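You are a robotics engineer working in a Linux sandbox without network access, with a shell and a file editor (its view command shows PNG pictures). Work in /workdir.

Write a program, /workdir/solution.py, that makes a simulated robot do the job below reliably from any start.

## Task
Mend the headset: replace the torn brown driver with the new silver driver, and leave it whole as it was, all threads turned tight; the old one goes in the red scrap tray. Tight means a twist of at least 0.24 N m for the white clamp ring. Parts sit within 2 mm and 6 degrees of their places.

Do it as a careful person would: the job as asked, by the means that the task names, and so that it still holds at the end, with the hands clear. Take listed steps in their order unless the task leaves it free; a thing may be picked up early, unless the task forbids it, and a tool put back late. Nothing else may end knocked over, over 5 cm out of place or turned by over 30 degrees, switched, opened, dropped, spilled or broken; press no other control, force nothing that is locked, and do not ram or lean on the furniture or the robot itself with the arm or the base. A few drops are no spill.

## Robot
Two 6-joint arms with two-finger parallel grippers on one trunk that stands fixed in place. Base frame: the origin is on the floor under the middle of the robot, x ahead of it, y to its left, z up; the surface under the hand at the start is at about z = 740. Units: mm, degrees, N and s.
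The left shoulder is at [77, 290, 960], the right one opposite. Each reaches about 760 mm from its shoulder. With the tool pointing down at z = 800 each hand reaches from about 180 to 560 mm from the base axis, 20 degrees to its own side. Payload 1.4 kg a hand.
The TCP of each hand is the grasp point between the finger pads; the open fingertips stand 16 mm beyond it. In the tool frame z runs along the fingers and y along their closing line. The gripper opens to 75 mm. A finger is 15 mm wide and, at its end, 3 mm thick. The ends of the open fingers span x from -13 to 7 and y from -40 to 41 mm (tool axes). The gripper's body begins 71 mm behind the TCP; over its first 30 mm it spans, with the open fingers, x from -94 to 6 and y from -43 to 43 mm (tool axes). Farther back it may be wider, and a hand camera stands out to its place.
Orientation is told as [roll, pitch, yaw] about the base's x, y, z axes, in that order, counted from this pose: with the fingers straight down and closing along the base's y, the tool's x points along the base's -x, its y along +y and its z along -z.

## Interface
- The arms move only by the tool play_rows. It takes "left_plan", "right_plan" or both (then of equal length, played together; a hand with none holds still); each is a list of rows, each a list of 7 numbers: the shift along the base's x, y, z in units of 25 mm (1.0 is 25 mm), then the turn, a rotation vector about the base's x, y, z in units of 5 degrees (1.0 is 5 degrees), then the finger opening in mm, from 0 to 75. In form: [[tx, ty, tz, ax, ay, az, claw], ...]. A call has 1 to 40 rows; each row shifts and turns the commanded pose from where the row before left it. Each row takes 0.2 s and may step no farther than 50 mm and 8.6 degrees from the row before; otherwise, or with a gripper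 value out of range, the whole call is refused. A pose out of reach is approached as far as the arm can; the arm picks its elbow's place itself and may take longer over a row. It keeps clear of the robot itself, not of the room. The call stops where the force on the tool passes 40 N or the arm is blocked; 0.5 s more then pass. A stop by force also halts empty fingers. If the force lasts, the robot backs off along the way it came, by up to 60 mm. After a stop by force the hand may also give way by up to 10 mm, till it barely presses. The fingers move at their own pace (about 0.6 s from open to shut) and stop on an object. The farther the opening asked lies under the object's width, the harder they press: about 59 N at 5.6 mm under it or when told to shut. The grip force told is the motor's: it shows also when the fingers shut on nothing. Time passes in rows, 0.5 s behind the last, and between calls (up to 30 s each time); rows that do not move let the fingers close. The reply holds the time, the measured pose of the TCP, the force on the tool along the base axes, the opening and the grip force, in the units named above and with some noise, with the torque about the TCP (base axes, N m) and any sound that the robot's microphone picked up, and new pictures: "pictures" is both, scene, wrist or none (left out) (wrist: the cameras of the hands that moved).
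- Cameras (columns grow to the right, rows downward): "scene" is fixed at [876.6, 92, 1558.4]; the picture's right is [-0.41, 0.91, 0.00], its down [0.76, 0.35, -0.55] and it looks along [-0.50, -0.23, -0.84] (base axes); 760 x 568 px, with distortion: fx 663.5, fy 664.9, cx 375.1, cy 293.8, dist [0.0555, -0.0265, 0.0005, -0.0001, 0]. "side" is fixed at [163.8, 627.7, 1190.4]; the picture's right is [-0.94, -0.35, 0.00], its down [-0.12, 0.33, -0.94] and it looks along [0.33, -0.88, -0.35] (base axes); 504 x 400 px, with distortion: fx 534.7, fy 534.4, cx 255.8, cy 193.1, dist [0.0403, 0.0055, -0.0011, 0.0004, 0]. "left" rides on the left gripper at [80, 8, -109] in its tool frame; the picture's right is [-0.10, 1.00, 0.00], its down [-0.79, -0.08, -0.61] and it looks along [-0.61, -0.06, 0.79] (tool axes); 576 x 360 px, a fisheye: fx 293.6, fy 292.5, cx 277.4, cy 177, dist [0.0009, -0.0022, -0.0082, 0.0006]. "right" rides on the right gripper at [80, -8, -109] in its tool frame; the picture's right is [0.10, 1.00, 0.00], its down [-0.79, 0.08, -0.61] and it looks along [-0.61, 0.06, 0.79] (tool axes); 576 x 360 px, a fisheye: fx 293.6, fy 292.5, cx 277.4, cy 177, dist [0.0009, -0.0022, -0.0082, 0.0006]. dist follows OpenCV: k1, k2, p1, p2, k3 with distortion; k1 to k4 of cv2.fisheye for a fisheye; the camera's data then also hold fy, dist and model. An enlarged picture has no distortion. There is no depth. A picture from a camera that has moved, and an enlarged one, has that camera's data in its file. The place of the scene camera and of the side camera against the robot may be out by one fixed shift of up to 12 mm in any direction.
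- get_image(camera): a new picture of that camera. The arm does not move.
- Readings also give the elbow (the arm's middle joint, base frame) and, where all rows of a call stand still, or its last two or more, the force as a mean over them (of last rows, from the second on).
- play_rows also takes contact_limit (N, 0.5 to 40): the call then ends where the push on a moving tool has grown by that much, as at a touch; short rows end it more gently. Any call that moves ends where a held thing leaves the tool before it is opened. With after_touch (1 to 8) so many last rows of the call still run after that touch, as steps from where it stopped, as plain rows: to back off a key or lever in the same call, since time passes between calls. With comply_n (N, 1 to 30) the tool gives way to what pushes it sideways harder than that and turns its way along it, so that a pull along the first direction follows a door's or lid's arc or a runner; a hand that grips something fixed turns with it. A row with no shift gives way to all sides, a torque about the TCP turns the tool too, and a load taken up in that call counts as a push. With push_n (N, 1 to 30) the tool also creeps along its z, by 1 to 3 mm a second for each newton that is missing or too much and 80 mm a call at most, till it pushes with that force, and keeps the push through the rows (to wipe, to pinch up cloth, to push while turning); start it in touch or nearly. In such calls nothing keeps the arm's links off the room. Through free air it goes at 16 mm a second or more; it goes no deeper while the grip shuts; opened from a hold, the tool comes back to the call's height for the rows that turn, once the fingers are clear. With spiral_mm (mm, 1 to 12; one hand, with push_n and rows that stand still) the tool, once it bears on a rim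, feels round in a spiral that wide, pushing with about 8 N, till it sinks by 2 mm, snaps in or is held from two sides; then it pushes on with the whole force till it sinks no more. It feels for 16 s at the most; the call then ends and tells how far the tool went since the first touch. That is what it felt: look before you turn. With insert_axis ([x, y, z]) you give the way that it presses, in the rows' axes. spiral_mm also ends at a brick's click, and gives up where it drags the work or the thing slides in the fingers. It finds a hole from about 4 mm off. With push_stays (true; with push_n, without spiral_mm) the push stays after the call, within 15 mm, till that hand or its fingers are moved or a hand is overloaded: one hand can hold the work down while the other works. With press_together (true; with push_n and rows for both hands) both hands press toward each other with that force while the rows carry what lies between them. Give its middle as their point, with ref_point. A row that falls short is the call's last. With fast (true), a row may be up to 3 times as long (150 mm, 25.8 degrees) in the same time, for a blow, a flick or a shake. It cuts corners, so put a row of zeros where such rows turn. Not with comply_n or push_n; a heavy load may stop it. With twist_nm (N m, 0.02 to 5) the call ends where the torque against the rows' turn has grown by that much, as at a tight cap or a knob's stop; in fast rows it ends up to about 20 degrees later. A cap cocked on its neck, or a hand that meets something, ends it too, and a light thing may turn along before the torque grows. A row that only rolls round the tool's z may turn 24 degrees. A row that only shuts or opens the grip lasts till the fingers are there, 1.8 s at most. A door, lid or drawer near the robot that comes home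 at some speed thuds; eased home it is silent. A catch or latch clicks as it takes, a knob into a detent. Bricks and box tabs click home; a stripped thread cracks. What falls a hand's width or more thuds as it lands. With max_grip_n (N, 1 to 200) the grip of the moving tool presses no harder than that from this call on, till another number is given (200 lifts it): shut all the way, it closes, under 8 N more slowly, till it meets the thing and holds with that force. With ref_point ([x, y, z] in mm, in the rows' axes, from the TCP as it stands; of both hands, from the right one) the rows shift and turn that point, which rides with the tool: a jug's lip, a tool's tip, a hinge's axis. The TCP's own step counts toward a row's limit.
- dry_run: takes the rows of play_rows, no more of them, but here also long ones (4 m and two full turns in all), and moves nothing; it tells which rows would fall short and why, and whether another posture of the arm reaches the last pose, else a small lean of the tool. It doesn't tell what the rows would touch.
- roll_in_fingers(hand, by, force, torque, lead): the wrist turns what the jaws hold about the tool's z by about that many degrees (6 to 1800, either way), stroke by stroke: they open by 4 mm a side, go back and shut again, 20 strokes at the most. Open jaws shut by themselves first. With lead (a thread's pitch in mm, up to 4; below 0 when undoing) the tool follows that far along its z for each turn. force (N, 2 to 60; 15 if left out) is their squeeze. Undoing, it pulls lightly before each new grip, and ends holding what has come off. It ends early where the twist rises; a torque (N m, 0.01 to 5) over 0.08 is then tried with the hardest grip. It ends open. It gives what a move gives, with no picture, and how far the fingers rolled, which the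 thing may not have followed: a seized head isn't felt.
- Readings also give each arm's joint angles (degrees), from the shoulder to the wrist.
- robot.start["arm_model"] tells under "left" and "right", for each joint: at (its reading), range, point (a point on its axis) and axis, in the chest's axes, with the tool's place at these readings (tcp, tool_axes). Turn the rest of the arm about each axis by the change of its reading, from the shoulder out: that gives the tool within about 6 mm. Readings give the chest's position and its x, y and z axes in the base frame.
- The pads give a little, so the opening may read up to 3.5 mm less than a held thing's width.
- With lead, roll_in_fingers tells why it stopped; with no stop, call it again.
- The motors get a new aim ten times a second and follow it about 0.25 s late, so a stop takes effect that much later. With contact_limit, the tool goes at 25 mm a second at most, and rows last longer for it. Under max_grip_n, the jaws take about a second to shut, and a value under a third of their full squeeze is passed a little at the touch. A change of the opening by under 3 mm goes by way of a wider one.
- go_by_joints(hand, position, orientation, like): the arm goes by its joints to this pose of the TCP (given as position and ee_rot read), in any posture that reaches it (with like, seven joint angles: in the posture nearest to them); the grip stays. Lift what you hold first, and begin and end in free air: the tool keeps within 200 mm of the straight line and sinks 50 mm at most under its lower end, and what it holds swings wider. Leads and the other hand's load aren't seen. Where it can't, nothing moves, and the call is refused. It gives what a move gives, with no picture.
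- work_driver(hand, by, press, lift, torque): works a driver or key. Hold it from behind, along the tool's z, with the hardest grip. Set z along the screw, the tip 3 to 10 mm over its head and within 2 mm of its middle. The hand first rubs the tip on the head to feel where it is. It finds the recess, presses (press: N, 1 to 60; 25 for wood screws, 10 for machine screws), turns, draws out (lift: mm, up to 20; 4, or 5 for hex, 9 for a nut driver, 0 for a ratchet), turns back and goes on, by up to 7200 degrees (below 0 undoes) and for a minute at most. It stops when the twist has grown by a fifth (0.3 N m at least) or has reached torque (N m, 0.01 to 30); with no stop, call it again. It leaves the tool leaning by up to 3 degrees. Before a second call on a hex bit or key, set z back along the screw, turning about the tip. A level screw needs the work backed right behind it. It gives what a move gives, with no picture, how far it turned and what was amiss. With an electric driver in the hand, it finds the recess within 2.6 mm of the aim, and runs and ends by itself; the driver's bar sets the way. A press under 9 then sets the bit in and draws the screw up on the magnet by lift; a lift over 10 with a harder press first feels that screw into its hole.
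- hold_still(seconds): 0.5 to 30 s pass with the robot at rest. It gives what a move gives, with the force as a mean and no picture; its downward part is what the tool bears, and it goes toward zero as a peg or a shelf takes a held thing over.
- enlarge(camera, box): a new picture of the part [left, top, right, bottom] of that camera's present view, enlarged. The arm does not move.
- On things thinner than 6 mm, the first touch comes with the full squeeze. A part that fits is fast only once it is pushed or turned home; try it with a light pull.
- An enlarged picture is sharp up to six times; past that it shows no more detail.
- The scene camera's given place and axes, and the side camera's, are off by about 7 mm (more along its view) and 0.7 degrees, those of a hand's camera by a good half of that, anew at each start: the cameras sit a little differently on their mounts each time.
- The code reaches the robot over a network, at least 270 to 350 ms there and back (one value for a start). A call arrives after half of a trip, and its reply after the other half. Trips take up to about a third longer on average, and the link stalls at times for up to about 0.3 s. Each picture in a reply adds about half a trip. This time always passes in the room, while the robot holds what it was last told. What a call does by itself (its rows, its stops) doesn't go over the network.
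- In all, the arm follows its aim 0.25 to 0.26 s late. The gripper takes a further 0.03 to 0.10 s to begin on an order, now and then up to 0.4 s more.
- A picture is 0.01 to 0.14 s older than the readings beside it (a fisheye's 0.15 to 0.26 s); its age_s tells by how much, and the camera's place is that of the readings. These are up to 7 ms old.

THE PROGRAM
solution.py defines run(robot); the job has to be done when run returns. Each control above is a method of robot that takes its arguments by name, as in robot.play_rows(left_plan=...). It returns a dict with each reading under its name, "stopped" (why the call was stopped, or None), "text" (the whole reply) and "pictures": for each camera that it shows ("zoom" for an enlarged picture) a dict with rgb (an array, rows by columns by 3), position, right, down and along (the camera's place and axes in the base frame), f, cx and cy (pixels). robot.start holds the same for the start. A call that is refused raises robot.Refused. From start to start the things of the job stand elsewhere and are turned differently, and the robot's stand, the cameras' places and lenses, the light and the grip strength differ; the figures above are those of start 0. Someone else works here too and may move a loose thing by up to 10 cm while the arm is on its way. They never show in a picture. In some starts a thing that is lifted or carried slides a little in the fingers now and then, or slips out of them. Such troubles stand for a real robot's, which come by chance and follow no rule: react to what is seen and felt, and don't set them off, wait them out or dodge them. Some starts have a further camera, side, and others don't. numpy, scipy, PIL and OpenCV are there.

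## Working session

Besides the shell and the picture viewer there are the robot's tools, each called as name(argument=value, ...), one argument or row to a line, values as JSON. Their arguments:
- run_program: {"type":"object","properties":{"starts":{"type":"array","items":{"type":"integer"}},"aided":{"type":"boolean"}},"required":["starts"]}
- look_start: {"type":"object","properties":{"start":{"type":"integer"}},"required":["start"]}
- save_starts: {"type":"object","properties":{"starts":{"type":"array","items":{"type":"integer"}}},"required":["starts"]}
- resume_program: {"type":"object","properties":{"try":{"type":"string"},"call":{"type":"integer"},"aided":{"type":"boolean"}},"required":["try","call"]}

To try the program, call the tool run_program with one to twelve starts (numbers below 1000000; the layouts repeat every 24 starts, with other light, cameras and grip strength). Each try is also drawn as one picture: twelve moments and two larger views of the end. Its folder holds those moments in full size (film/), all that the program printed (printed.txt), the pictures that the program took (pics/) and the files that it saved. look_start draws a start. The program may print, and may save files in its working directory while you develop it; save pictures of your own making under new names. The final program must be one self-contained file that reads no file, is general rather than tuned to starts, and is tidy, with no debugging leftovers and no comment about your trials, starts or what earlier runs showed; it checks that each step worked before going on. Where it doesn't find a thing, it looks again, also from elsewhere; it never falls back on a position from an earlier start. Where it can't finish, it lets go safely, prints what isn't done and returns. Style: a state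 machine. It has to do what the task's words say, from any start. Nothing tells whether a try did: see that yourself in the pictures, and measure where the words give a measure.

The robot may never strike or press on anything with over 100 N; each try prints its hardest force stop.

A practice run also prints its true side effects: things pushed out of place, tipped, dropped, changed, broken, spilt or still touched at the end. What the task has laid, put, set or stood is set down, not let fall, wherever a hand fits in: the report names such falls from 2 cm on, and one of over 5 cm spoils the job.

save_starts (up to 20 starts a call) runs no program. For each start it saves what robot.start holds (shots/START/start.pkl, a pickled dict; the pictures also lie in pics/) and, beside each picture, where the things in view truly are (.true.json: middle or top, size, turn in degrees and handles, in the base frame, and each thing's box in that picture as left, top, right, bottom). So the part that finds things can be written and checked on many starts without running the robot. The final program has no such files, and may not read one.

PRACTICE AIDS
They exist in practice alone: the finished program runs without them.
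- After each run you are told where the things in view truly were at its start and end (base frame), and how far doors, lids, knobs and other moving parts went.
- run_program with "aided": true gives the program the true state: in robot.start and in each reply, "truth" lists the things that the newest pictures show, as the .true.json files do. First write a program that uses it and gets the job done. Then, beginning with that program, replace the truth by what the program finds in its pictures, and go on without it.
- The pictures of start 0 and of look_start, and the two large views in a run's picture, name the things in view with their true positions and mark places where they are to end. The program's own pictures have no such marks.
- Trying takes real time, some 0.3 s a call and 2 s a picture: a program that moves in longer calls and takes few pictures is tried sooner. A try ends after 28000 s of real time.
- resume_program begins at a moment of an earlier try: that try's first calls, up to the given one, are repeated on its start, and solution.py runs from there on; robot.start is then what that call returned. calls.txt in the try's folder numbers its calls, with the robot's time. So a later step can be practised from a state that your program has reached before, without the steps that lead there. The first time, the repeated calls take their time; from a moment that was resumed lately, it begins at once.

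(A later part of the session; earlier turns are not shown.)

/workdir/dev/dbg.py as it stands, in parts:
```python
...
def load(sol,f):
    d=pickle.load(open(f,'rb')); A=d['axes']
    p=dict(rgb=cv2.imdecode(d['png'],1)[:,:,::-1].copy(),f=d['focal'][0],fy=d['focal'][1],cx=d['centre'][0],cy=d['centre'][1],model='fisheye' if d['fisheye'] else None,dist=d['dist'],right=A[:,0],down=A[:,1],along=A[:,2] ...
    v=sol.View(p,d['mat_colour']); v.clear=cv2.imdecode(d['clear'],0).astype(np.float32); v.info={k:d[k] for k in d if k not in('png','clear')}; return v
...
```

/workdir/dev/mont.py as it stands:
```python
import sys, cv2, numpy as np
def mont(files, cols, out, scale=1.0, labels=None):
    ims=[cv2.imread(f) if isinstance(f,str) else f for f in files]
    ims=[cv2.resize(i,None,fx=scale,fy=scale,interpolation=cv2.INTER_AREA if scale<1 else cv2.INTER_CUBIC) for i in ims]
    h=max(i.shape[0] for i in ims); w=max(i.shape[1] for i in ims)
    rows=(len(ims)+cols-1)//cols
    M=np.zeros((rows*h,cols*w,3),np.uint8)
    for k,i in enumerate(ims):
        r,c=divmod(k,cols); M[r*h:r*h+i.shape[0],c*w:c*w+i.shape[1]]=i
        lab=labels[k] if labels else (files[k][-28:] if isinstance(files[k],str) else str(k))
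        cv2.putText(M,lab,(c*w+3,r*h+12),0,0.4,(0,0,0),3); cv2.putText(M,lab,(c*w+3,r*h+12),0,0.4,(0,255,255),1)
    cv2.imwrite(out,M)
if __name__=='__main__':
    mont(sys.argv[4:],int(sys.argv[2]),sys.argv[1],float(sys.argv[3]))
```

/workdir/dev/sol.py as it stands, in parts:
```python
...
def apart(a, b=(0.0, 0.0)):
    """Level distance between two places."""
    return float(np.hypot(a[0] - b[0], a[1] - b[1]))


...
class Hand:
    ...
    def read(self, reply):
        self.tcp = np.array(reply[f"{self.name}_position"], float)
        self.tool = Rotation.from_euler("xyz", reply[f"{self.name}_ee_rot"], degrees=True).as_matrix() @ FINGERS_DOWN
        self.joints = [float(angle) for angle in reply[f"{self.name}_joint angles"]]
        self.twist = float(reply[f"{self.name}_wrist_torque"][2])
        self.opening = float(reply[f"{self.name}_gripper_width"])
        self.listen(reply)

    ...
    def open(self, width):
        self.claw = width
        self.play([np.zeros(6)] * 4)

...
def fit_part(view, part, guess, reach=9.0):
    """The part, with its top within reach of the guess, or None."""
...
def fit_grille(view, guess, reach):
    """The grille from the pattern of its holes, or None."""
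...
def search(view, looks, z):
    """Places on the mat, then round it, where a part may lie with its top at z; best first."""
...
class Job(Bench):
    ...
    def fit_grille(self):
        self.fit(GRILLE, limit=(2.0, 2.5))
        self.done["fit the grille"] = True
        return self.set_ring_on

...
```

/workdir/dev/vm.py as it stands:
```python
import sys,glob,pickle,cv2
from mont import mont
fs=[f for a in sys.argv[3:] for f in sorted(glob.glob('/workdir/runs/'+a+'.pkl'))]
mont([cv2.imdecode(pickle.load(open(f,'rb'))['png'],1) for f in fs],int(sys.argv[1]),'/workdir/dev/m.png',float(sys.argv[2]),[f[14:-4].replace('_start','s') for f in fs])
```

```bash
cd /workdir/runs; ls | tail -14; for s in 37 44 46 26 31 32 40; do echo "=== $s"; grep -v '^    ' 043_start$s/log.txt | uniq -c | tail -40 | cut -c1-150; done
```

```text
041_start40
042_start27
043_start26
043_start29
043_start31
043_start32
043_start35
043_start37
043_start38
043_start40
043_start43
043_start44
043_start46
043_start47
=== 37
      1 get bearings
      1 loosen pad
      1 take pad off
      1 unscrew ring
      1 take ring off
      1 take grille off
      1 take old driver out
      1 scrap old driver
      1 check tray
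      1 fit new driver
      1 fit grille
      1   setback: the grille is no longer where it was
      1 fit grille
      1 set ring on
      1 tighten ring
      1 fit pad
      4   setback: there is no free spot within reach
      1 fit pad
      1   setback: the ear pad is no longer where it was
      1 fit pad
      1   setback: the ear pad is no longer where it was
      1 fit pad
      1   setback: the ear pad is no longer where it was
      1 fit pad
      1   setback: the ear pad is no longer where it was
      1 Giving up at: fit pad
      1 Not done: fit the ear pad
=== 44
      1 get bearings
      1 loosen pad
      1 take pad off
      1 unscrew ring
      1 take ring off
      1 take grille off
      1 take old driver out
      1 scrap old driver
      1 check tray
      1 fit new driver
      1   setback: the fingers sit too deep or too high on the driver
      1 fit new driver
      1   setback: the fingers do not get round the new driver
      1 fit new driver
      1   setback: the fingers sit too deep or too high on the driver
      1 fit new driver
      1   setback: the fingers sit too deep or too high on the driver
      1 fit new driver
      1   setback: the new driver sat 0.4 mm and 6.2 degrees off its seat
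      1 Giving up at: fit new driver
      1 Not done: fit the new driver; fit the grille; tighten the clamp ring; fit the ear pad
=== 46
      1 get bearings
      1 loosen pad
      1 take pad off
      1 unscrew ring
      1 take ring off
      1 take grille off
      1 take old driver out
      1 scrap old driver
      1 check tray
      1 fit new driver
      1   setback: the fingers sit too deep or too high on the driver
      1 fit new driver
      1 fit grille
      1 set ring on
      1 tighten ring
      1 fit pad
      1   setback: the left hand does not come up
      1 fit pad
      1 The headset is mended.
=== 26
      1 get bearings
      1 loosen pad
      1 take pad off
      1 unscrew ring
      1 take ring off
      1 take grille off
      1   setback: the left arm was stopped: out of reach
      1 take grille off
      1 take old driver out
      4   setback: there is no free spot within reach
      1 take old driver out
      1 scrap old driver
      1   setback: the right arm was stopped: out of reach
      1 scrap old driver
      1   setback: the right arm was stopped: out of reach
      1 scrap old driver
      1   setback: the right arm was stopped: out of reach
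      1 scrap old driver
      1   setback: the right arm was stopped: out of reach
      1 scrap old driver
      1   setback: the right arm was stopped: out of reach
      1 Giving up at: scrap old driver
      1 Not done: put the torn driver in the tray; fit the new driver; fit the grille; tighten the clamp ring; fit the ear pad
=== 31
      1 get bearings
      1 loosen pad
      1 take pad off
      1 unscrew ring
      1 take ring off
      1   setback: the clamp ring has moved in the fingers
      1 take ring off
      1   setback: the clamp ring has moved in the fingers
      1 take ring off
      1   setback: the clamp ring has moved in the fingers
      1 take ring off
      1   setback: the clamp ring has moved in the fingers
      1 take ring off
      1 take grille off
      2   setback: no spot stays free for the grille
      2   setback: the left arm was stopped: out of reach
      1 take grille off
      1   setback: the left arm was stopped: out of reach
      1 take grille off
      1 take old driver out
      4   setback: the left arm was stopped: out of reach
      1 take old driver out
      1 scrap old driver
      1 check tray
      1 fit new driver
      1 fit grille
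      1   setback: the left arm was stopped: stopped in row 8 (left hand): the held thing left the tool; the commanded pose is now the measured one
      1 fit grille
      1   setback: the grille is not to be seen
      1 fit grille
      1   setback: the grille is not to be seen
      1 fit grille
      1   setback: the grille is not to be seen
      1 fit grille
      1   setback: the grille is not to be seen
      1 Giving up at: fit grille
      1 Not done: fit the grille; tighten the clamp ring; fit the ear pad
=== 32
      1 get bearings
      1 loosen pad
      1 take pad off
      1   setback: the left arm was stopped: stopped in row 8 (left hand): the held thing left the tool; the commanded pose is now the measured one
      1 take pad off
      1 unscrew ring
      1   setback: the clamp ring is not on the cup
      1 unscrew ring
      1   setback: the clamp ring is not on the cup
      1 unscrew ring
      1   setback: the clamp ring is not on the cup
      1 unscrew ring
      1   setback: the clamp ring is not on the cup
      1 unscrew ring
      1   setback: the clamp ring is not on the cup
      1 Giving up at: unscrew ring
      1 Not done: take the torn driver out; put the torn driver in the tray; fit the new driver; fit the grille; tighten the clamp ring; fit the ear p
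=== 40
      1 get bearings
      1 loosen pad
      1 take pad off
      1 unscrew ring
      1 take ring off
      1   setback: the clamp ring has moved in the fingers
      1 take ring off
      1   setback: no spot stays free for the clamp ring
      1 take ring off
      1 take grille off
      1 take old driver out
      1 scrap old driver
      1 check tray
      1 fit new driver
      1 fit grille
      1 set ring on
      1   setback: the clamp ring has moved in the fingers
      1 set ring on
      1   setback: the clamp ring has moved in the fingers
      1 set ring on
      1   setback: the clamp ring has moved in the fingers
      1 set ring on
      1   setback: the clamp ring has moved in the fingers
      1 set ring on
      1   setback: the clamp ring has moved in the fingers
      1 Giving up at: set ring on
      1 Not done: tighten the clamp ring; fit the ear pad
```

```bash
cd /workdir/dev; grep -n "== fit_pad" ../runs/043_start37/log.txt | head -2; awk '/== fit_pad/{f=1} f' ../runs/043_start37/log.txt | head -90 | cut -c1-200 | sed 's/^ *//; s/  */ /g; s/\[ /[/g'
```

```text
324:    == fit_pad at call 835, t=None, real 02:13:28
377:    == fit_pad at call 994, t=1413.4, real 02:20:26
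== fit_pad at call 835, t=None, real 02:13:28
[838] look l tip=[-61.5 144.5 60.9] rpy=[0.3 -13.5 -13.9] jump=[2.7 1. 0.2] n=[425] w=35.5
fit ear pad: guess=[-76.6 108.8 31.5] top=[-76.9 109. 31.3] at_h=[-77. 109. 31.5] lean=0.5 q=1.00
fit ear pad: guess=[-77. 109. 31.5] top=[-76.9 108.9 31.4] at_h=[-77. 109. 31.5] lean=0.5 q=1.00
[844] descend () {'above': 20} ok=True steps=3 tip-goal=[0.3 0.4 20.6]
[845] look l tip=[-65.8 146.2 40.8] rpy=[-0. -12. -14.] jump=[0.3 0.1 0. ] n=[419] w=35.5
fit ear pad: guess=[-77. 109. 31.5] top=[-77. 109. 31.4] at_h=[-77.1 109. 31.5] lean=0.5 q=0.99
[848] descend () {'above': 14.5} ok=True steps=2 tip-goal=[0.5 -0.2 14.3]
[853] descend () {'stall': 3} ok=True steps=5 tip-goal=[0.4 0.1 0. ]
[857] shut 25 w=17.4 moved=[0.3 -0.3 -0.4] lag=[0.7 -0.5 1.4]
[858] look l tip=[-66.5 145.7 19.3] rpy=[-0.2 -12.2 -14. ] jump=[0. 0.5 -0.4] n=[405] w=17.5
fit ear pad: guess=[-77.1 109. 31.5] top=[-76.1 109.3 31.4] at_h=[-76.2 109.4 31.5] lean=0.4 q=0.99
[863] look l tip=[77.2 64.9 77.5] rpy=[-0.6 -12.9 -18.9] jump=[-2.1 0.9 0.1] n=[259] w=17.5
cup None
fit ear pad: guess=[64.2 29.7 89.9] top=[64.4 29.5 89.6] at_h=[64.1 29.7 89.9] lean=0.8 q=0.88
[867] descend () {'above': 15} ok=True steps=2 tip-goal=[-1. 0.7 16.3]
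[868] look l tip=[75.5 65. 62.1] rpy=[-0.6 -12.7 -19. ] jump=[0.2 0. 0.2] n=[241] w=17.5
cup None
fit ear pad: guess=[62.5 29.7 74.5] top=[62.8 29.6 74.1] at_h=[62.4 29.9 74.5] lean=0.7 q=0.91
[872] descend () {'above': 10} ok=True steps=2 tip-goal=[0.2 0.4 10.3]
[873] look l tip=[76.2 64.3 55.8] rpy=[-0.5 -12.9 -19. ] jump=[-0.2 -0.3 0. ] n=[235] w=17.5
[881] descend () {'stall': 5} ok=True steps=8 tip-goal=[-0.4 0. 0.6]
[882] look l tip=[75.8 63.9 46.3] rpy=[-0.2 -12.7 -19. ] jump=[-0.1 -0.4 0.2] n=[245] w=17.5
cup None
fit ear pad: guess=[62.9 28.6 58.6] top=[63.3 28.4 58.2] at_h=[62.9 28.8 58.6] lean=0.3 q=0.96
[890] look l tip=[64.5 29.4 79.8] rpy=[-0.5 -13. -19.1] jump=[-0.5 0.5 -0.7] n=[269] w=71.6
[900] descend () {'stall': 4} ok=False steps=10 tip-goal=[1.2 -0.4 8.1]
[908] look l tip=[62.1 24.4 80.4] rpy=[-1.3 -12.7 25.5] jump=[-1.8 -1.9 -2.5] n=[399] w=71.6
[919] descend () {'stall': 4} ok=False steps=9 tip-goal=[1.3 -0.2 7.9]
[926] look l tip=[65.8 32.5 83.2] rpy=[1.1 -12.2 -63.6] jump=[1.8 3. 2. ] n=[223] w=71.6
[937] descend () {'stall': 4} ok=False steps=9 tip-goal=[0.2 -0.2 8.1]
[944] look l tip=[60.4 21.7 76.4] rpy=[-1.4 -12.4 -19.7] jump=[-1.2 -3.5 -1. ] n=[278] w=74.4
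fit ear pad: guess=[63.3 29. 58.7] top=[63.9 28.4 58. ] at_h=[63.3 28.6 58.7] lean=0.8 q=0.86
[948] look l tip=[77.2 60.9 82.2] rpy=[-0.4 -13.3 -19. ] jump=[0.6 0. 0.6] n=[255] w=35.8
fit ear pad: guess=[63.3 29. 58.7] top=[63.9 28.9 57.8] at_h=[63.3 29.4 58.7] lean=0.3 q=0.93
[954] descend () {'above': 20} ok=True steps=3 tip-goal=[1.6 0.3 19.3]
[955] look l tip=[79.5 64.1 66.3] rpy=[-0.2 -12.3 -19.5] jump=[0.1 -0.5 0.3] n=[245] w=35.8
fit ear pad: guess=[63.9 28.9 58.7] top=[63.8 28.8 57.6] at_h=[63.1 29.5 58.7] lean=0.2 q=0.96
[957] descend () {'above': 14.5} ok=True steps=1 tip-goal=[0.9 -0. 15.6]
[963] descend () {'stall': 3} ok=True steps=6 tip-goal=[-0.2 0.2 -0.3]
[968] shut 25 w=17.8 moved=[-0.3 -0.8 -0. ] lag=[0. -2.3 1.6]
[969] look l tip=[77.8 63.8 44. ] rpy=[-0.5 -12.5 -19.3] jump=[0.2 1.1 -0.7] n=[257] w=17.8
fit ear pad: guess=[63.8 28.8 57.6] top=[63.9 29. 57.3] at_h=[63.6 29.2 57.6] lean=0.2 q=0.96
[977] look l tip=[71.5 66.3 50.4] rpy=[-2.1 -10.9 -19. ] jump=[-0.1 -0.7 -1.3] n=[265] w=17.7
cup None
[985] look l tip=[-72.4 276.9 46.6] rpy=[-0.1 -14. 10.3] jump=[5.1 2.2 1.9] n=[222] w=18.1
[989] look l tip=[-10.2 290.1 45.3] rpy=[0.1 -12.9 10.2] jump=[-0.6 -0.2 -0.1] n=[150] w=18.1
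[994] look l tip=[39.1 283. 45. ] rpy=[0. -12.5 8.2] jump=[-0.2 -0. -0.4] n=[144] w=17.7
setback: there is no free spot within reach
setback: there is no free spot within reach
setback: there is no free spot within reach
setback: there is no free spot within reach
fit pad
== fit_pad at call 994, t=1413.4, real 02:20:26
[998] look l tip=[62.6 27.6 84.4] rpy=[-0.4 -13.2 -19.2] jump=[-3. 1. 0.3] n=[364] w=75.0
fit ear pad: guess=[63.8 28.8 58.7] None
[1001] look l tip=[-130.9 183.2 218.5] rpy=[0.9 -13.1 -29.9] jump=[2.1 2.1 -0.1] n=[459, 456] w=75.0
fit ear pad: guess=[65. 247.5 31.5] top=[45.2 245.6 56.8] at_h=[70.8 245.8 31.5] lean=0.7 q=0.98
fit ear pad: guess=[47.5 247.5 31.5] None
[1004] look r tip=[-153.5 -320.7 214.6] rpy=[-0.4 -13.2 52.3] jump=[-0.8 3.8 0.7] n=[407, 406] w=75.1
fit ear pad: guess=[65. 295. 31.5] None
fit ear pad: guess=[80. 300. 31.5] None
fit ear pad: guess=[50. 300. 31.5] None
[1009] look l tip=[-9.9 38.5 141.9] rpy=[-1.2 -11.9 -20.9] jump=[-2.8 0.8 0.4] n=[471, 477] w=75.0
fit ear pad: guess=[47.5 250. 31.5] None
fit ear pad: guess=[70. 267.5 31.5] top=[56.2 258.8 48.3] at_h=[69.9 273.2 31.5] lean=4.9 q=0.65
[1014] look l tip=[70. 304.3 61.3] rpy=[-0.7 -13.4 11.4] jump=[4. -5.3 -1. ] n=[122] w=36.2
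fit ear pad: guess=[69.9 273.2 31.5] None
fit ear pad: guess=[57.5 240. 31.5] None
fit ear pad: guess=[150. 205. 31.5] None
fit ear pad: guess=[152.5 250. 31.5] None
setback: the ear pad is no longer where it was
fit pad
== fit_pad at call 1022, t=1463.3, real 02:21:56
[1024] look l tip=[-135.9 193. 216.6] rpy=[0.7 -12.5 -29.2] jump=[-1.4 7.8 0.1] n=[466, 467] w=74.9
fit ear pad: guess=[65. 245. 31.5] None
fit ear pad: guess=[47.5 245. 31.5] None
[1027] look r tip=[-153.6 -320.8 214.7] rpy=[-0.4 -13.2 52.3] jump=[-0.1 -0.1 0.1] n=[418, 417] w=75.1
fit ear pad: guess=[65. 295. 31.5] None
fit ear pad: guess=[80. 300. 31.5] None
fit ear pad: guess=[50. 300. 31.5] None
[1032] look l tip=[1.5 268.7 142. ] rpy=[-1.6 -12. 13.4] jump=[1.8 -6.3 -0.6] n=[263, 268] w=74.9
fit ear pad: guess=[57.5 245. 31.5] None
fit ear pad: guess=[40. 247.5 31.5] None
fit ear pad: guess=[155. 242.5 31.5] None
[1037] look l tip=[-143. 267.5 142.3] rpy=[-1. -12.7 20.5] jump=[-0.2 1.7 -0.5] n=[404, 404] w=74.9
fit ear pad: guess=[57.5 250. 31.5] None
fit ear pad: guess=[137.5 105. 31.5] None
fit ear pad: guess=[137.5 80. 31.5] None
[1042] look l tip=[-2.7 158.6 145. ] rpy=[0. -12.8 -3. ] jump=[-1.2 2.2 1.2] n=[429, 432] w=74.9
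```

```bash
cd /workdir/dev; awk '/== fit_new_driver/{f=1} f' ../runs/043_start44/log.txt | grep -v "look . tip" | head -120 | cut -c1-200 | sed 's/^ *//; s/  */ /g; s/\[ /[/g'
```

```text
== fit_new_driver at call 403, t=629.7, real 01:54:24
[404] look l tip=[-75.5 234.4 215.5] rpy=[0.3 -12.4 -29.6] jump=[7.1 -1.8 1.5] n=[442, 444] w=75.1
fit new driver: guess=[100. -285. 16.] top=[99.1 -278.5 19.8] at_h=[102.4 -285.6 16. ] lean=1.6 q=0.82
[406] look l tip=[-75.4 234.3 215.8] rpy=[0.3 -12.4 -29.6] jump=[-0. -0.1 0.2] n=[456, 471] w=75.1
[407] look r tip=[-91.8 -327.2 212.2] rpy=[0.1 -11.3 38.5] jump=[0.2 -0.3 -0. ] n=[301, 303] w=74.5
[410] look r tip=[110.5 -285.7 47.4] rpy=[0.7 -12.8 10.1] jump=[2.6 -0.8 0.5] n=[171] w=54.7
fit new driver: guess=[102.4 -285.6 16. ] top=[101.1 -285.7 16. ] at_h=[101.1 -285.7 16. ] lean=0.8 q=0.99
fit new driver: guess=[101.1 -285.7 16. ] top=[101.1 -285.7 16. ] at_h=[101.2 -285.7 16. ] lean=0.7 q=1.00
[416] descend () {'above': 15.4} ok=True steps=3 tip-goal=[0. 0. 16.4]
[417] look r tip=[103.3 -286.3 26.1] rpy=[0.1 -12.3 9.8] jump=[0.6 -0.8 0.1] n=[186] w=54.7
fit new driver: guess=[101.2 -285.7 16. ] top=[101.3 -285.7 15.7] at_h=[101. -285.8 16. ] lean=0.2 q=0.98
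[419] descend () {'above': 9.9} ok=True steps=1 tip-goal=[0.6 -0.7 11.1]
[424] descend () {'stall': 3} ok=True steps=5 tip-goal=[-0.3 0.1 -0.4]
[429] shut 12 w=38.7 moved=[-0.3 -0.6 -0.6] lag=[1.6 -0.9 1.4]
[430] look r tip=[102.3 -285.4 8.7] rpy=[-0.1 -12.4 9.8] jump=[-0.4 0.6 -0.2] n=[182] w=38.7
fit new driver: guess=[101. -285.8 16. ] top=[101.6 -285.4 14.8] at_h=[100.5 -285.7 16. ] lean=0.3 q=1.00
[436] look r tip=[15.6 -164.3 35.5] rpy=[-0.1 -12.6 30.2] jump=[-0.7 -1.7 -0.2] n=[326] w=38.7
[440] descend () {'above': 9} ok=True steps=3 tip-goal=[1.6 0.7 10.4]
[441] look r tip=[15.3 -162.7 19. ] rpy=[-0.1 -12. 30.2] jump=[0.2 -0.2 -0. ] n=[280] w=38.7
[450] descend () {'stall': 4} ok=True steps=9 tip-goal=[-0.5 -0.3 0.5]
[459] look l tip=[8.6 -162.3 36.2] rpy=[0.2 -10.6 -49.3] jump=[-6.6 4.2 -3.8] n=[264] w=54.1
fit new driver: guess=[11.4 -164.3 16. ] top=[12.3 -164. 15.9] at_h=[12.2 -164. 16. ] lean=1.4 q=1.00
fit new driver: guess=[12.2 -164. 16. ] top=[12.3 -164. 16.1] at_h=[12.3 -164. 16. ] lean=1.4 q=1.00
[464] descend () {'above': 12.8} ok=True steps=1 tip-goal=[-1.3 1.1 13.1]
[465] look l tip=[10.5 -165.3 24.7] rpy=[0.1 -11.6 -49.8] jump=[-1.5 -1.3 -0.6] n=[266] w=54.1
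fit new driver: guess=[12.3 -164. 16. ] top=[12.3 -164.4 15.8] at_h=[12.1 -164.3 16. ] lean=0.2 q=0.89
[470] descend () {'above': 7.3} ok=True steps=4 tip-goal=[-0.1 0.2 3.6]
[473] descend () {'stall': 3} ok=True steps=3 tip-goal=[0.1 -0.1 -1.2]
[474] shut 12 w=39.2 moved=[-2. 2. -3.4] lag=[-1. 0.2 -2.8]
[475] look l tip=[11.2 -164.1 8.4] rpy=[-0.2 -12.1 -50.3] jump=[0.1 -0.5 0.8] n=[245] w=39.2
fit new driver: guess=[12.1 -164.3 16. ] top=[12.7 -166. 15.9] at_h=[12.7 -165.9 16. ] lean=0.3 q=0.96
setback: the fingers sit too deep or too high on the driver
fit new driver
== fit_new_driver at call 479, t=752.0, real 01:57:33
[482] look l tip=[11.5 -164.7 33.3] rpy=[-0.3 -10.7 -49.8] jump=[-0.1 0.5 -0.4] n=[270] w=54.1
fit new driver: guess=[12.1 -164.3 16. ] top=[12.4 -165.1 16. ] at_h=[12.4 -165.1 16. ] lean=1.3 q=1.00
fit new driver: guess=[12.4 -165.1 16. ] top=[12.4 -165.1 15.8] at_h=[12.4 -165. 16. ] lean=1.3 q=0.99
[487] descend () {'above': 12.8} ok=True steps=2 tip-goal=[0.2 -0.8 13.8]
[488] look l tip=[13.7 -166.6 25.8] rpy=[-0.1 -12. -49.8] jump=[0.3 0.3 0.1] n=[273] w=54.1
fit new driver: guess=[12.4 -165. 16. ] top=[12.6 -165.5 15.6] at_h=[12.4 -165.3 16. ] lean=0.5 q=0.90
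[491] descend () {'above': 7.3} ok=True steps=2 tip-goal=[-0.3 0.1 5.8]
[495] descend () {'stall': 3} ok=False steps=4 tip-goal=[-0.5 -0.6 2.3]
setback: the fingers do not get round the new driver
fit new driver
== fit_new_driver at call 498, t=777.6, real 01:58:10
[501] look l tip=[12.3 -165. 32. ] rpy=[-0.2 -10.7 -49.7] jump=[-1.3 1.2 -3.1] n=[270] w=55.1
fit new driver: guess=[12.4 -165.3 16. ] top=[10.9 -163.3 12.6] at_h=[9.3 -161.2 16. ] lean=1.0 q=0.99
fit new driver: guess=[9.3 -161.2 16. ] top=[10.7 -163.1 12.9] at_h=[9.2 -161.1 16. ] lean=0.8 q=0.99
[505] descend () {'above': 12.8} ok=True steps=1 tip-goal=[-0.1 -0.3 13.4]
[506] look l tip=[11.4 -163.6 28.6] rpy=[-0.1 -11.7 -49.7] jump=[1.3 -1.1 2.9] n=[273] w=53.8
fit new driver: guess=[9.2 -161.1 16. ] top=[12.4 -165.2 16.1] at_h=[12.5 -165.3 16. ] lean=0.1 q=0.92
[510] descend () {'above': 7.3} ok=True steps=3 tip-goal=[-0.9 0.9 7.1]
[517] descend () {'stall': 3} ok=True steps=7 tip-goal=[-1.4 1.6 -6.7]
[518] shut 12 w=38.9 moved=[-0.5 0.1 -1.7] lag=[-0.3 -0.9 -2.2]
[519] look l tip=[11.9 -164.5 4.2] rpy=[-0.2 -12.5 -49.8] jump=[0.4 0.3 0.5] n=[241] w=38.9
fit new driver: guess=[12.5 -165.3 16. ] top=[12.8 -165.6 15.7] at_h=[12.6 -165.3 16. ] lean=0.3 q=0.99
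setback: the fingers sit too deep or too high on the driver
fit new driver
== fit_new_driver at call 523, t=814.6, real 01:59:00
[526] look l tip=[12.9 -165.7 30.6] rpy=[-0.1 -10.6 -49.7] jump=[0.2 -0.1 -0.5] n=[270] w=54.3
fit new driver: guess=[12.5 -165.3 16. ] top=[12.4 -164.7 15.8] at_h=[12.3 -164.6 16. ] lean=1.2 q=0.99
fit new driver: guess=[12.3 -164.6 16. ] top=[12.4 -164.7 15.8] at_h=[12.3 -164.6 16. ] lean=1.2 q=0.99
[531] descend () {'above': 12.8} ok=True steps=2 tip-goal=[-0.6 -0.8 12.6]
[532] look l tip=[13.1 -166. 24.7] rpy=[-0.1 -11.8 -49.8] jump=[0.3 0.3 -0.2] n=[266] w=54.3
fit new driver: guess=[12.3 -164.6 16. ] top=[12.5 -165. 15.8] at_h=[12.3 -164.8 16. ] lean=0.2 q=0.90
[535] descend () {'above': 7.3} ok=True steps=2 tip-goal=[0.7 -0.7 8.5]
[540] descend () {'stall': 3} ok=True steps=5 tip-goal=[-0.6 0.7 -1.9]
[541] shut 12 w=39.2 moved=[-0.3 0.3 -2. ] lag=[-0.9 0.1 -8.3]
[542] look l tip=[12.3 -165. 8.6] rpy=[-0.1 -12. -49.8] jump=[-0.3 -0.1 0.2] n=[243] w=39.2
fit new driver: guess=[12.3 -164.8 16. ] top=[12.7 -165.7 15.5] at_h=[12.4 -165.2 16. ] lean=0.3 q=0.93
setback: the fingers sit too deep or too high on the driver
fit new driver
== fit_new_driver at call 546, t=846.6, real 01:59:52
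[549] look l tip=[12.6 -165.7 31.7] rpy=[-0.1 -10.8 -49.6] jump=[-0.7 -0.8 0.2] n=[262] w=53.9
fit new driver: guess=[12.3 -164.8 16. ] top=[12.3 -164.9 15.8] at_h=[12.2 -164.8 16. ] lean=1.1 q=1.00
fit new driver: guess=[12.2 -164.8 16. ] top=[12.3 -164.9 15.8] at_h=[12.2 -164.8 16. ] lean=1.1 q=1.00
[553] descend () {'above': 12.8} ok=True steps=2 tip-goal=[0.4 -1.3 12.4]
[554] look l tip=[13.5 -166.8 24.3] rpy=[-0.1 -11.2 -49.6] jump=[0.1 0.2 0. ] n=[261] w=53.9
fit new driver: guess=[12.2 -164.8 16. ] top=[12.6 -165.3 15.6] at_h=[12.3 -165. 16. ] lean=0.6 q=0.91
[556] descend () {'above': 7.3} ok=True steps=1 tip-goal=[-0.4 0.1 7.5]
[560] descend () {'stall': 3} ok=True steps=4 tip-goal=[-0.9 0.7 -0.7]
[561] shut 12 w=38.9 moved=[-0.3 0.7 -0.4] lag=[0. -0.1 -5.2]
[562] look l tip=[12.2 -165.2 11.2] rpy=[-0.2 -11.2 -49.6] jump=[0.1 -0.3 0.2] n=[249] w=38.9
fit new driver: guess=[12.3 -165. 16. ] top=[12.9 -166.1 17.4] at_h=[13.7 -167.3 16. ] lean=0.2 q=0.92
[569] look l tip=[67.1 24.6 60.3] rpy=[-0.3 -12.6 -27.5] jump=[3.4 -2.4 2.6] n=[314] w=38.9
cup [63.5 28.8 0.1]
fit new driver: guess=[69.3 23.3 65.2] top=[68. 24.1 66.5] at_h=[69.2 23.4 65.2] lean=1.7 q=1.00
[579] descend () {'above': 11} ok=True steps=5 tip-goal=[1.2 -0.9 11.7]
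[580] look l tip=[63.1 30.4 45.4] rpy=[-0.1 -12.6 -28.3] jump=[0.6 1.1 -0.1] n=[290] w=38.9
cup [63.5 28.9 -0. ]
fit new driver: guess=[65.2 29.1 50.3] top=[64. 29.9 51.5] at_h=[65.1 29.2 50.3] lean=1.7 q=1.00
[585] descend () {'above': 6} ok=True steps=3 tip-goal=[0.8 1.1 5.8]
[586] look l tip=[61.9 30.9 39.8] rpy=[-0.1 -12.9 -28.3] jump=[0. 0.1 0.2] n=[284] w=38.9
[591] look l tip=[61. 31.3 38.7] rpy=[-0.1 -12.8 -28.3] jump=[0.5 0.6 0.1] n=[287] w=38.9
[596] look l tip=[61. 31.2 37.5] rpy=[-0.1 -12.6 -28.3] jump=[-0.1 0.2 -0.1] n=[270] w=38.9
[599] look l tip=[61. 30.6 37.6] rpy=[-0.1 -12.7 -28.2] jump=[0. 0.2 -0. ] n=[299] w=38.9
[605] descend () {'stall': 5} ok=False steps=6 tip-goal=[-0.2 0. 1.1]
[606] look l tip=[61.3 30.2 35.2] rpy=[-0.1 -12.4 -28.2] jump=[0.1 -0.1 0.2] n=[270] w=38.9
cup [63.5 28.9 -0.1]
fit new driver: guess=[63.4 28.9 40. ] top=[62.1 29.7 41.3] at_h=[63.3 29. 40. ] lean=1.6 q=1.00
[615] look l tip=[67.1 26.5 61.7] rpy=[-0.2 -12.4 -27.9] jump=[-0.2 -0.3 -0.2] n=[300] w=75.0
cup [63.7 28.9 0.2]
fit new driver: guess=[63.7 28.9 39.7] top=[62.3 29.7 40.2] at_h=[62.6 29.5 39.7] lean=6.2 q=0.97
[619] look l tip=[68.8 25.5 61.8] rpy=[-0.2 -12.6 -28. ] jump=[0.3 -0.3 0.2] n=[317] w=44.9
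cup [63.6 28.8 0.2]
fit new driver: guess=[63.6 28.8 39.7] top=[62.3 29.6 40.1] at_h=[62.6 29.5 39.7] lean=6.1 q=0.97
[623] descend () {'above': 12.8} ok=True steps=2 tip-goal=[-0.7 -0.6 14.1]
[624] look l tip=[62.6 28.6 50. ] rpy=[-0.2 -11.8 -28. ] jump=[-0.2 -0.1 -0.1] n=[304] w=44.9
cup [63.5 28.8 0.1]
fit new driver: guess=[63.5 28.8 39.7] top=[62.2 29.6 40. ] at_h=[62.5 29.5 39.7] lean=6.2 q=0.97
[627] descend () {'above': 7.3} ok=True steps=2 tip-goal=[-0.2 -0.3 8. ]
[630] descend () {'stall': 3} ok=True steps=3 tip-goal=[-0.3 0.4 -0.2]
[633] shut 12 w=38.9 moved=[0.2 0.1 0.2] lag=[1.2 -1.8 1.5]
[634] look l tip=[62.9 29.1 35.2] rpy=[-0. -11.7 -28. ] jump=[-0.1 -0. 0. ] n=[276] w=38.9
fit new driver: guess=[62.2 29.6 40. ] top=[63. 29. 38.9] at_h=[62. 29.6 40. ] lean=6.0 q=1.00
[643] look l tip=[60.1 30.6 39.8] rpy=[-0. -10.5 -28. ] jump=[-0.1 -0.4 -0.8] n=[290] w=38.9
cup [63.5 28.8 -0.2]
[649] look l tip=[21.2 271.6 36.5] rpy=[-0.4 -12.4 7.1] jump=[4.7 -1.8 1.3] n=[157] w=38.9
[653] descend () {'above': 9} ok=True steps=3 tip-goal=[1.5 0.1 9.3]
[654] look l tip=[14.2 276.4 20.3] rpy=[-0.1 -12.3 6.3] jump=[-0.2 0.4 0.3] n=[150] w=38.9
```

```bash
cd /workdir/runs; for s in 37 38 29 46 35; do echo "== $s"; grep -h "HEARD" 043_start$s/log.txt | tr -s ' ' | tr '\n' ';'; echo; done; ls 043_start37 | grep -v pkl | head -50; sed -n 872,945p 043_start37/calls.txt | cut -c1-150 | head -30
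```

```text
== 37
 [44] HEARD 'pop';
== 38
 [34] HEARD 'pop'; [1019] HEARD 'snap';
== 29
 [34] HEARD 'pop'; [837] HEARD 'snap';
== 46
 [34] HEARD 'pop'; [1415] HEARD 'snap';
== 35
 [34] HEARD 'pop'; [885] HEARD 'snap';
calls.txt
film
film.png
job_0000_get_bearings.pk
job_0013_loosen_pad.pk
job_0048_take_pad_off.pk
job_0097_unscrew_ring.pk
job_0216_take_ring_off.pk
job_0262_take_grille_off.pk
job_0313_take_old_driver_out.pk
job_0366_scrap_old_driver.pk
job_0417_check_tray.pk
job_0421_fit_new_driver.pk
job_0535_fit_grille.pk
job_0546_fit_grille.pk
job_0604_set_ring_on.pk
job_0679_tighten_ring.pk
job_0835_fit_pad.pk
job_0994_fit_pad.pk
job_1022_fit_pad.pk
job_1061_fit_pad.pk
job_1101_fit_pad.pk
log.txt
pics
printed.txt
solution.py
872 1251.1 s play_rows
873 1252.1 s play_rows
874 1253.8 s play_rows
875 1254.8 s play_rows
876 1255.9 s play_rows
877 1256.9 s play_rows
878 1257.9 s play_rows
879 1259.0 s play_rows
880 1260.0 s play_rows
881 1261.0 s play_rows
882 1262.0 s play_rows
883 1263.0 s enlarge
884 1263.6 s enlarge
885 1264.8 s play_rows
886 1266.7 s play_rows
887 1268.9 s play_rows
888 1270.5 s play_rows
889 1272.2 s play_rows
890 1273.2 s play_rows
891 1274.7 s play_rows
892 1275.7 s play_rows
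893 1276.7 s play_rows
894 1277.7 s play_rows
895 1278.7 s play_rows
896 1279.8 s play_rows
897 1280.8 s play_rows
898 1281.8 s play_rows
899 1282.8 s play_rows
900 1283.8 s play_rows
901 1285.3 s play_rows
```

```bash
cd /workdir/dev; for s in 38 29 46 35; do echo "=== $s"; awk '/== fit_pad/{f=1} f' ../runs/043_start$s/log.txt | sed 's/^ *//; s/  */ /g; s/\[ /[/g' | awk '/stall.: 5/{g=1} g' | cut -c1-170 | head -30; done
```

```text
=== 38
[1004] descend () {'stall': 5} ok=True steps=4 tip-goal=[-0.2 0.5 0.5]
[1005] look l tip=[78.9 63.4 46.7] rpy=[-0.1 -17.6 -22.9] jump=[0.2 -0.5 0. ] n=[256] w=18.4
cup None
fit ear pad: guess=[64. 28.7 58.2] top=[64.3 28.7 58.7] at_h=[64.9 28.2 58.2] lean=1.9 q=0.94
[1015] look l tip=[62.1 30.3 64.4] rpy=[-0.9 -17.1 -22.6] jump=[0.2 0.8 -0.2] n=[293] w=72.2
[1019] HEARD 'snap'
[1023] descend () {'stall': 4} ok=False steps=7 tip-goal=[1.9 -0.3 9.8]
[1030] look l tip=[65.7 27. 78.6] rpy=[-0.2 -18.6 -22.9] jump=[-0.3 -1.6 0.8] n=[281] w=75.4
fit ear pad: guess=[63.9 28.7 58.7] top=[63.8 28.4 57.9] at_h=[63.1 28.8 58.7] lean=0.5 q=0.91
The headset is mended.
=== 29
[837] descend () {'stall': 5} ok=True steps=6 tip-goal=[0.2 0.1 0.2]
[838] look l tip=[75.1 65. 45.9] rpy=[0. -12.1 -19.9] jump=[-0.2 -0.2 -0.1] n=[278] w=18.1
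cup None
fit ear pad: guess=[62.5 29.5 57.6] top=[62.5 29.4 57.3] at_h=[62.2 29.7 57.6] lean=0.2 q=0.96
[847] look l tip=[63.8 27.7 77.7] rpy=[-0.3 -12.2 -20.2] jump=[0.1 -0.6 -0.3] n=[304] w=74.9
fit ear pad: guess=[62.6 29.6 58.7] top=[62.6 29.3 58.3] at_h=[62.3 29.4 58.7] lean=1.1 q=0.81
The headset is mended.
=== 46
[1411] descend () {'stall': 5} ok=True steps=10 tip-goal=[-0.2 -0.3 0.4]
[1412] look l tip=[78.5 63.2 46.6] rpy=[0.2 -20.4 -23.1] jump=[0.1 0. 0.2] n=[227] w=18.1
cup None
fit ear pad: guess=[63.6 28.5 58.2] top=[63.5 28.6 58.2] at_h=[63.5 28.6 58.2] lean=0.7 q=0.95
[1415] HEARD 'snap'
setback: the left hand does not come up
fit pad
== fit_pad at call 1421, t=1927.6, real 02:30:05
[1424] look l tip=[63. 30.2 71.8] rpy=[-0.1 -20.1 -23.4] jump=[0.2 -0.5 -0.8] n=[244] w=75.1
fit ear pad: guess=[64. 28.8 58.7] top=[63.7 28.6 57.7] at_h=[62.8 29.1 58.7] lean=0.4 q=0.90
[1428] look l tip=[62.4 30.3 71.1] rpy=[-0.1 -20.1 -23.4] jump=[0.1 0.4 -0.1] n=[242] w=75.1
fit ear pad: guess=[64. 28.8 58.7] top=[63.7 28.6 57.7] at_h=[62.7 29.2 58.7] lean=0.4 q=0.91
The headset is mended.
=== 35
[869] descend () {'stall': 5} ok=True steps=7 tip-goal=[-0.8 -0.3 0.6]
[870] look l tip=[74.5 65. 47.7] rpy=[-0. -12.2 -21.7] jump=[-0.2 -0.5 0.2] n=[281] w=18.6
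cup None
fit ear pad: guess=[60.7 29.9 58.7] top=[61. 29.8 58.4] at_h=[60.7 30.1 58.7] lean=0.3 q=0.97
[879] look l tip=[62.2 28.1 79.2] rpy=[-0.2 -12.9 -21.8] jump=[0.3 0.7 -0.3] n=[329] w=72.3
[885] HEARD 'snap'
[893] descend () {'stall': 4} ok=False steps=13 tip-goal=[0.5 -0.1 8. ]
[901] look l tip=[62.7 28.8 78.7] rpy=[0.1 -12.9 -21.9] jump=[0.1 0.4 -0. ] n=[327] w=75.0
fit ear pad: guess=[61.4 30.2 58.7] top=[61.9 29.9 58.2] at_h=[61.5 30.1 58.7] lean=0.8 q=0.83
The headset is mended.
```

```bash
cd /workdir/dev; ls ../runs/043_start37/v09[67]*; grep -n "take_pad_off" -A22 ../runs/043_start37/log.txt | cut -c1-170| tail -12; python3 vm.py 3 0.9 '043_start37/v0970z' '043_start37/v0977w' '043_start37/v0978z' '043_start37/v007[0-9]z' '043_start37/v0985w'
```

```text
../runs/043_start37/v0969w.pkl
../runs/043_start37/v0970z.pkl
../runs/043_start37/v0977w.pkl
../runs/043_start37/v0978z.pkl
30-    [79] look l  tip=[72.7 66.3 54.6] rpy=[ -2.5 -11.2 -18.7] jump=[-0.2 -0.3 -0.4] n=[251] w=17.3
31-      cup None
32-    [85] look l  tip=[-63.4 143.5  44.7] rpy=[ -0.4 -13.  -14.4] jump=[2.6 1.3 0.7] n=[436] w=17.1
33-    [89] descend () {'above': 9} ok=True steps=3 tip-goal=[0.4 0.1 9.6]
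34-    [90] look l  tip=[-66.2 145.2  28.9] rpy=[ -0.1 -11.9 -14.3] jump=[0.2 0.7 0.4] n=[417] w=17.1
35-    [94] descend () {'stall': 4} ok=True steps=4 tip-goal=[-0.7  0.8  0.5]
36-unscrew ring
37-    == unscrew_ring at call 97, t=136.9, real 01:41:02
38-    [101] look l  tip=[61.8 33.  64.9] rpy=[  1.  -10.8 -99.1] jump=[-2.6  2.2 -1.6] n=[132] w=66.1
39-      cup [63.2 29.1 -0.1]
40-      fit clamp ring: guess=[63.2 29.1 43. ] top=[63.1 28.4 42.1] at_h=[63.2 29.1 43. ] lean=0.4 q=0.85
41-    [107] descend () {'above': 14} ok=True steps=3 tip-goal=[ 1.2  0.  13.4]
```

View /workdir/dev/m.png

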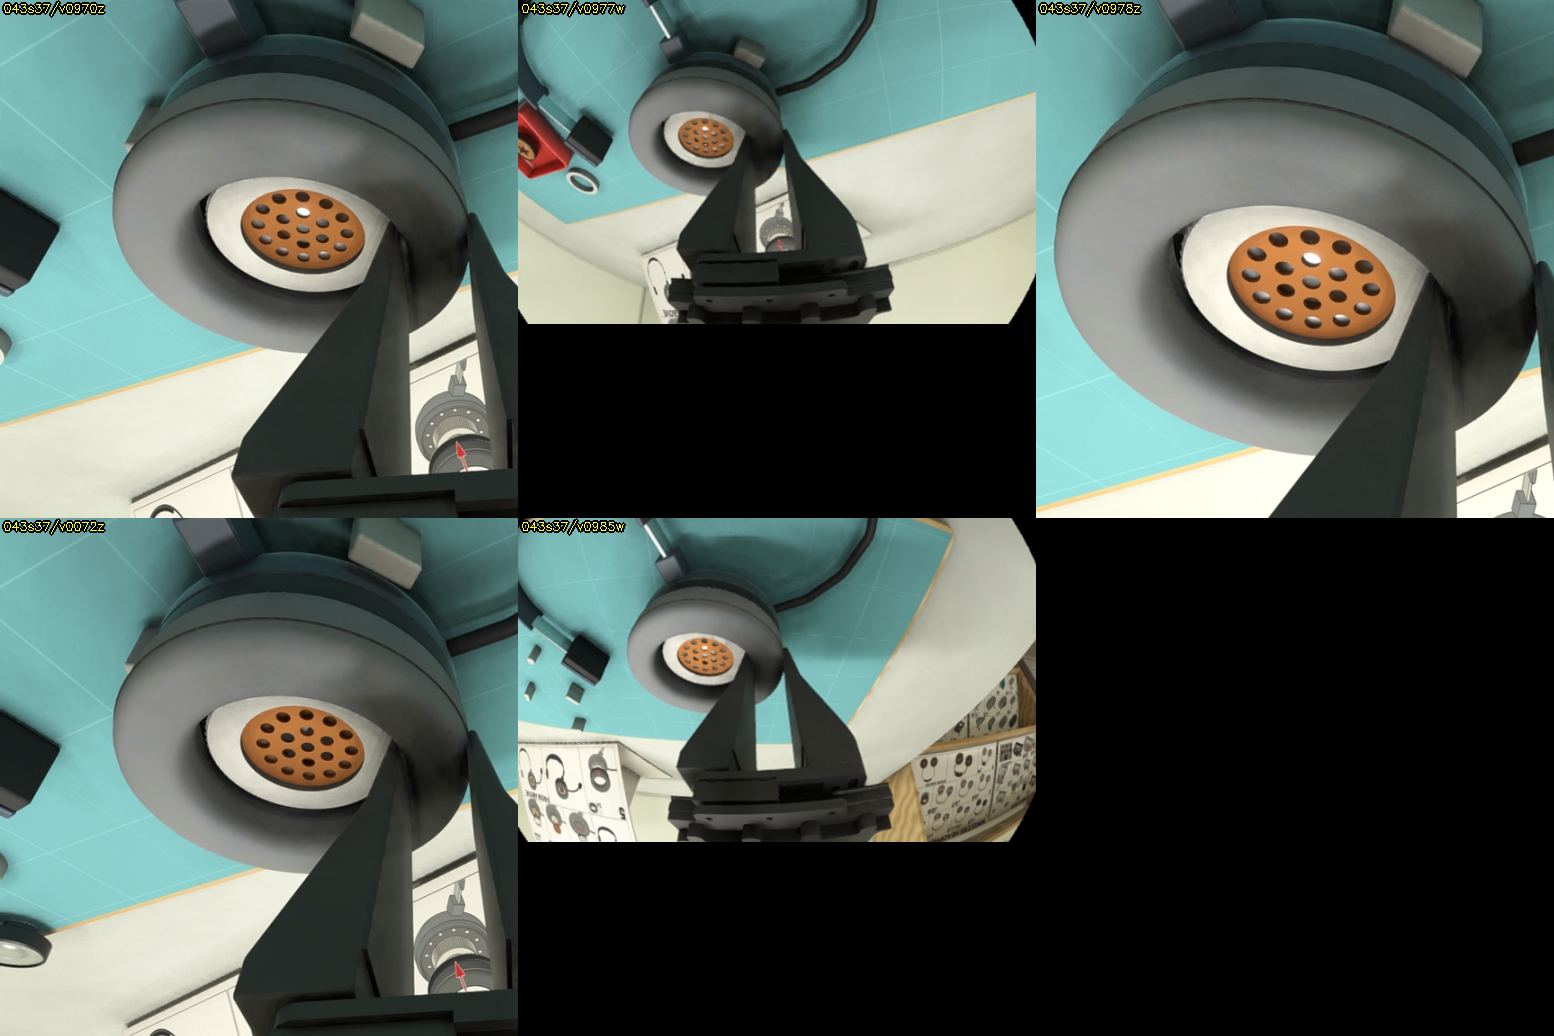

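```bash
cd /workdir/dev; cat > t_stay.py <<'EOF'
import sol,dbg,glob,re,numpy as np
np.set_printoptions(precision=1,suppress=True)
for d in sorted(glob.glob('/workdir/runs/04[0-3]_start*')):
    try: L=open(d+'/log.txt').read().split('\n')
    except: continue
    for i,l in enumerate(L):
        if 'shut 25' in l:
            n=int(re.search(r'\[(\d+)\]',l)[1])
            fs=[f for f in sorted(glob.glob(d+'/v*z.pkl')) if n<int(f[-9:-5])<n+14][:2]
            out=[]
            for f in fs:
                v=dbg.load(sol,f)
                if sol.apart(v.info['point'],(62,30))>20: continue
                g=sol.fit_grille(v,np.array([62.5,29.5,42.]),12)
                p=sol.fit_part(v,sol.PAD,v.info['tip']+np.array([-12,-35,12.]),reach=12)
                out.append(f"{f[-9:-5]} tipz={v.info['tip'][2]:.1f} G={g and g.top} lean={g and round(g.lean,1)} q={g and round(g.quality,2)} P={p and p.top} {p and round(p.lean,1)}")
            if out: print(d[-11:],' | '.join(out))
EOF
python3 t_stay.py
```

```text
040_start26 0066 tipz=46.2 G=[63.4 29.6 40.1] lean=0.5 q=0.63 P=None None | 0073 tipz=54.6 G=[63.3 29.3 39.7] lean=0.4 q=0.63 P=None None
040_start27 0063 tipz=46.7 G=[63.1 28.9 40.2] lean=0.7 q=1.0 P=[63.3 29.7 58.8] 0.7 | 0070 tipz=56.6 G=[63.5 28.6 39.6] lean=0.6 q=0.68 P=[62.4 29.9 70.6] 3.3
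040_start29 0059 tipz=46.0 G=[64.2 29.9 40. ] lean=0.8 q=0.89 P=[64.  29.5 58.6] 0.7 | 0067 tipz=53.4 G=[64.2 29.9 39.9] lean=0.4 q=0.84 P=[61.8 32.2 67.7] 3.3
040_start38 0075 tipz=47.3 G=[64.1 28.8 39.8] lean=0.4 q=0.74 P=[63.7 30.1 58.9] 1.0 | 0082 tipz=55.4 G=None lean=None q=None P=[62.3 31.9 68.7] 3.4
043_start26 0067 tipz=48.0 G=[63.5 29.7 40.4] lean=0.9 q=0.63 P=None None | 0074 tipz=54.9 G=[62.3 29.7 39. ] lean=0.4 q=0.63 P=None None
043_start29 0062 tipz=47.4 G=[64.  30.3 39.9] lean=0.8 q=0.84 P=[64.  29.9 59.1] 1.4 | 0071 tipz=56.2 G=[63.8 30.4 39.9] lean=0.0 q=0.84 P=[60.2 33.6 69.6] 4.1
043_start29 0821 tipz=75.5 G=None lean=None q=None P=[63.2 31.7 86.7] 0.8
043_start31 0065 tipz=46.4 G=[63.7 31.2 40.3] lean=0.5 q=0.95 P=[64.1 30.3 58.9] 1.3 | 0074 tipz=54.4 G=[63.7 31.2 40.2] lean=0.2 q=0.84 P=[59.8 32.3 68.4] 4.0
043_start32 0061 tipz=47.0 G=[63.5 30.9 40.5] lean=0.3 q=0.79 P=[63.2 29.9 58.6] 0.2 | 0069 tipz=55.1 G=[63.9 30.3 39.6] lean=0.1 q=0.79 P=[60.3 32.6 68.3] 2.9
043_start35 0060 tipz=46.8 G=[63.5 31.  40.3] lean=0.5 q=0.79 P=[63.2 30.1 58.6] 0.4 | 0067 tipz=54.3 G=[63.7 30.6 39.8] lean=0.2 q=0.79 P=[59.7 32.4 67.6] 3.2
043_start35 0854 tipz=73.2 G=None lean=None q=None P=[60.2 30.4 84.2] 0.5
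043_start37 0072 tipz=46.5 G=[64.2 29.7 39.8] lean=0.8 q=0.89 P=[63.  30.1 58.8] 0.4 | 0080 tipz=54.6 G=[63.8 30.  40.2] lean=0.1 q=0.79 P=[60.5 31.4 68.7] 3.0
043_start37 0864 tipz=77.5 G=None lean=None q=None P=[64.4 29.4 89.7] 1.6
043_start37 0970 tipz=44.0 G=[64.  28.  39.5] lean=0.0 q=0.89 P=[63.9 29.  57.3] 0.2 | 0978 tipz=50.4 G=[58.7 30.1 45.3] lean=0.3 q=0.95 P=[58.4 31.1 63.2] 0.6
043_start38 0064 tipz=44.9 G=[62.6 30.4 41.6] lean=0.6 q=0.63 P=[63.7 29.5 58.7] 0.8 | 0072 tipz=52.6 G=None lean=None q=None P=[60.7 31.5 68.1] 3.1
043_start38 0990 tipz=71.2 G=None lean=None q=None P=[65.6 32.6 83.2] 1.4
043_start40 0064 tipz=46.4 G=[64.5 29.8 40.5] lean=0.3 q=0.79 P=[64.  29.9 58.8] 1.3 | 0073 tipz=54.0 G=None lean=None q=None P=[59.9 32.4 68.3] 4.1
043_start43 0063 tipz=47.2 G=[63.4 31.3 40.7] lean=0.3 q=0.95 P=[63.9 30.2 58.8] 1.2 | 0072 tipz=56.3 G=[62.9 31.4 41. ] lean=0.9 q=0.79 P=[59.2 31.9 69.3] 3.8
043_start44 0061 tipz=45.8 G=[64.  30.8 41.3] lean=0.4 q=0.79 P=[64.5 29.  58.5] 0.3 | 0069 tipz=53.5 G=[65.1 29.6 39.5] lean=0.4 q=0.74 P=[61.3 31.8 68. ] 3.2
043_start46 0066 tipz=46.1 G=[64.4 29.2 40.4] lean=0.6 q=0.79 P=[64.8 29.8 58.8] 1.4 | 0075 tipz=53.8 G=[64.1 29.6 40.6] lean=0.1 q=0.79 P=[62.1 31.8 64.4] 1.7
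043_start46 1389 tipz=69.2 G=None lean=None q=None P=[62.  33.4 80.7] 0.9
043_start47 0066 tipz=47.7 G=[63.4 30.7 41. ] lean=0.4 q=0.95 P=[63.4 30.4 58.9] 0.9 | 0073 tipz=55.2 G=[63.8 30.3 40.5] lean=0.2 q=0.68 P=[62.  30.9 68.1] 3.3
```

```bash
cd /workdir/runs/043_start37; sed -n 875,945p calls.txt | awk '{print $1,$2,$4}' | tr '\n' ';'; echo; grep -n "heard\|sound" -i printed.txt | head
```

```text
875 1254.8 play_rows;876 1255.9 play_rows;877 1256.9 play_rows;878 1257.9 play_rows;879 1259.0 play_rows;880 1260.0 play_rows;881 1261.0 play_rows;882 1262.0 play_rows;883 1263.0 enlarge;884 1263.6 enlarge;885 1264.8 play_rows;886 1266.7 play_rows;887 1268.9 play_rows;888 1270.5 play_rows;889 1272.2 play_rows;890 1273.2 play_rows;891 1274.7 play_rows;892 1275.7 play_rows;893 1276.7 play_rows;894 1277.7 play_rows;895 1278.7 play_rows;896 1279.8 play_rows;897 1280.8 play_rows;898 1281.8 play_rows;899 1282.8 play_rows;900 1283.8 play_rows;901 1285.3 play_rows;902 1286.8 play_rows;903 1288.2 play_rows;904 1290.7 play_rows;905 1291.7 play_rows;906 1294.4 play_rows;907 1296.0 play_rows;908 1297.0 play_rows;909 1298.9 play_rows;910 1300.1 play_rows;911 1301.2 play_rows;912 1302.2 play_rows;913 1303.2 play_rows;914 1304.2 play_rows;915 1305.3 play_rows;916 1306.3 play_rows;917 1307.3 play_rows;918 1308.4 play_rows;919 1309.4 play_rows;920 1310.8 play_rows;921 1312.2 play_rows;922 1313.7 play_rows;923 1316.1 play_rows;924 1320.3 play_rows;925 1322.0 play_rows;926 1323.0 play_rows;927 1324.8 play_rows;928 1326.0 play_rows;929 1327.1 play_rows;930 1328.2 play_rows;931 1329.2 play_rows;932 1330.2 play_rows;933 1331.3 play_rows;934 1332.3 play_rows;935 1333.4 play_rows;936 1334.4 play_rows;937 1335.5 play_rows;938 1336.8 play_rows;939 1338.3 play_rows;940 1339.8 play_rows;941 1342.1 play_rows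;942 1344.7 play_rows;943 1346.3 play_rows;944 1347.3 play_rows;945 1348.3 enlarge;
```

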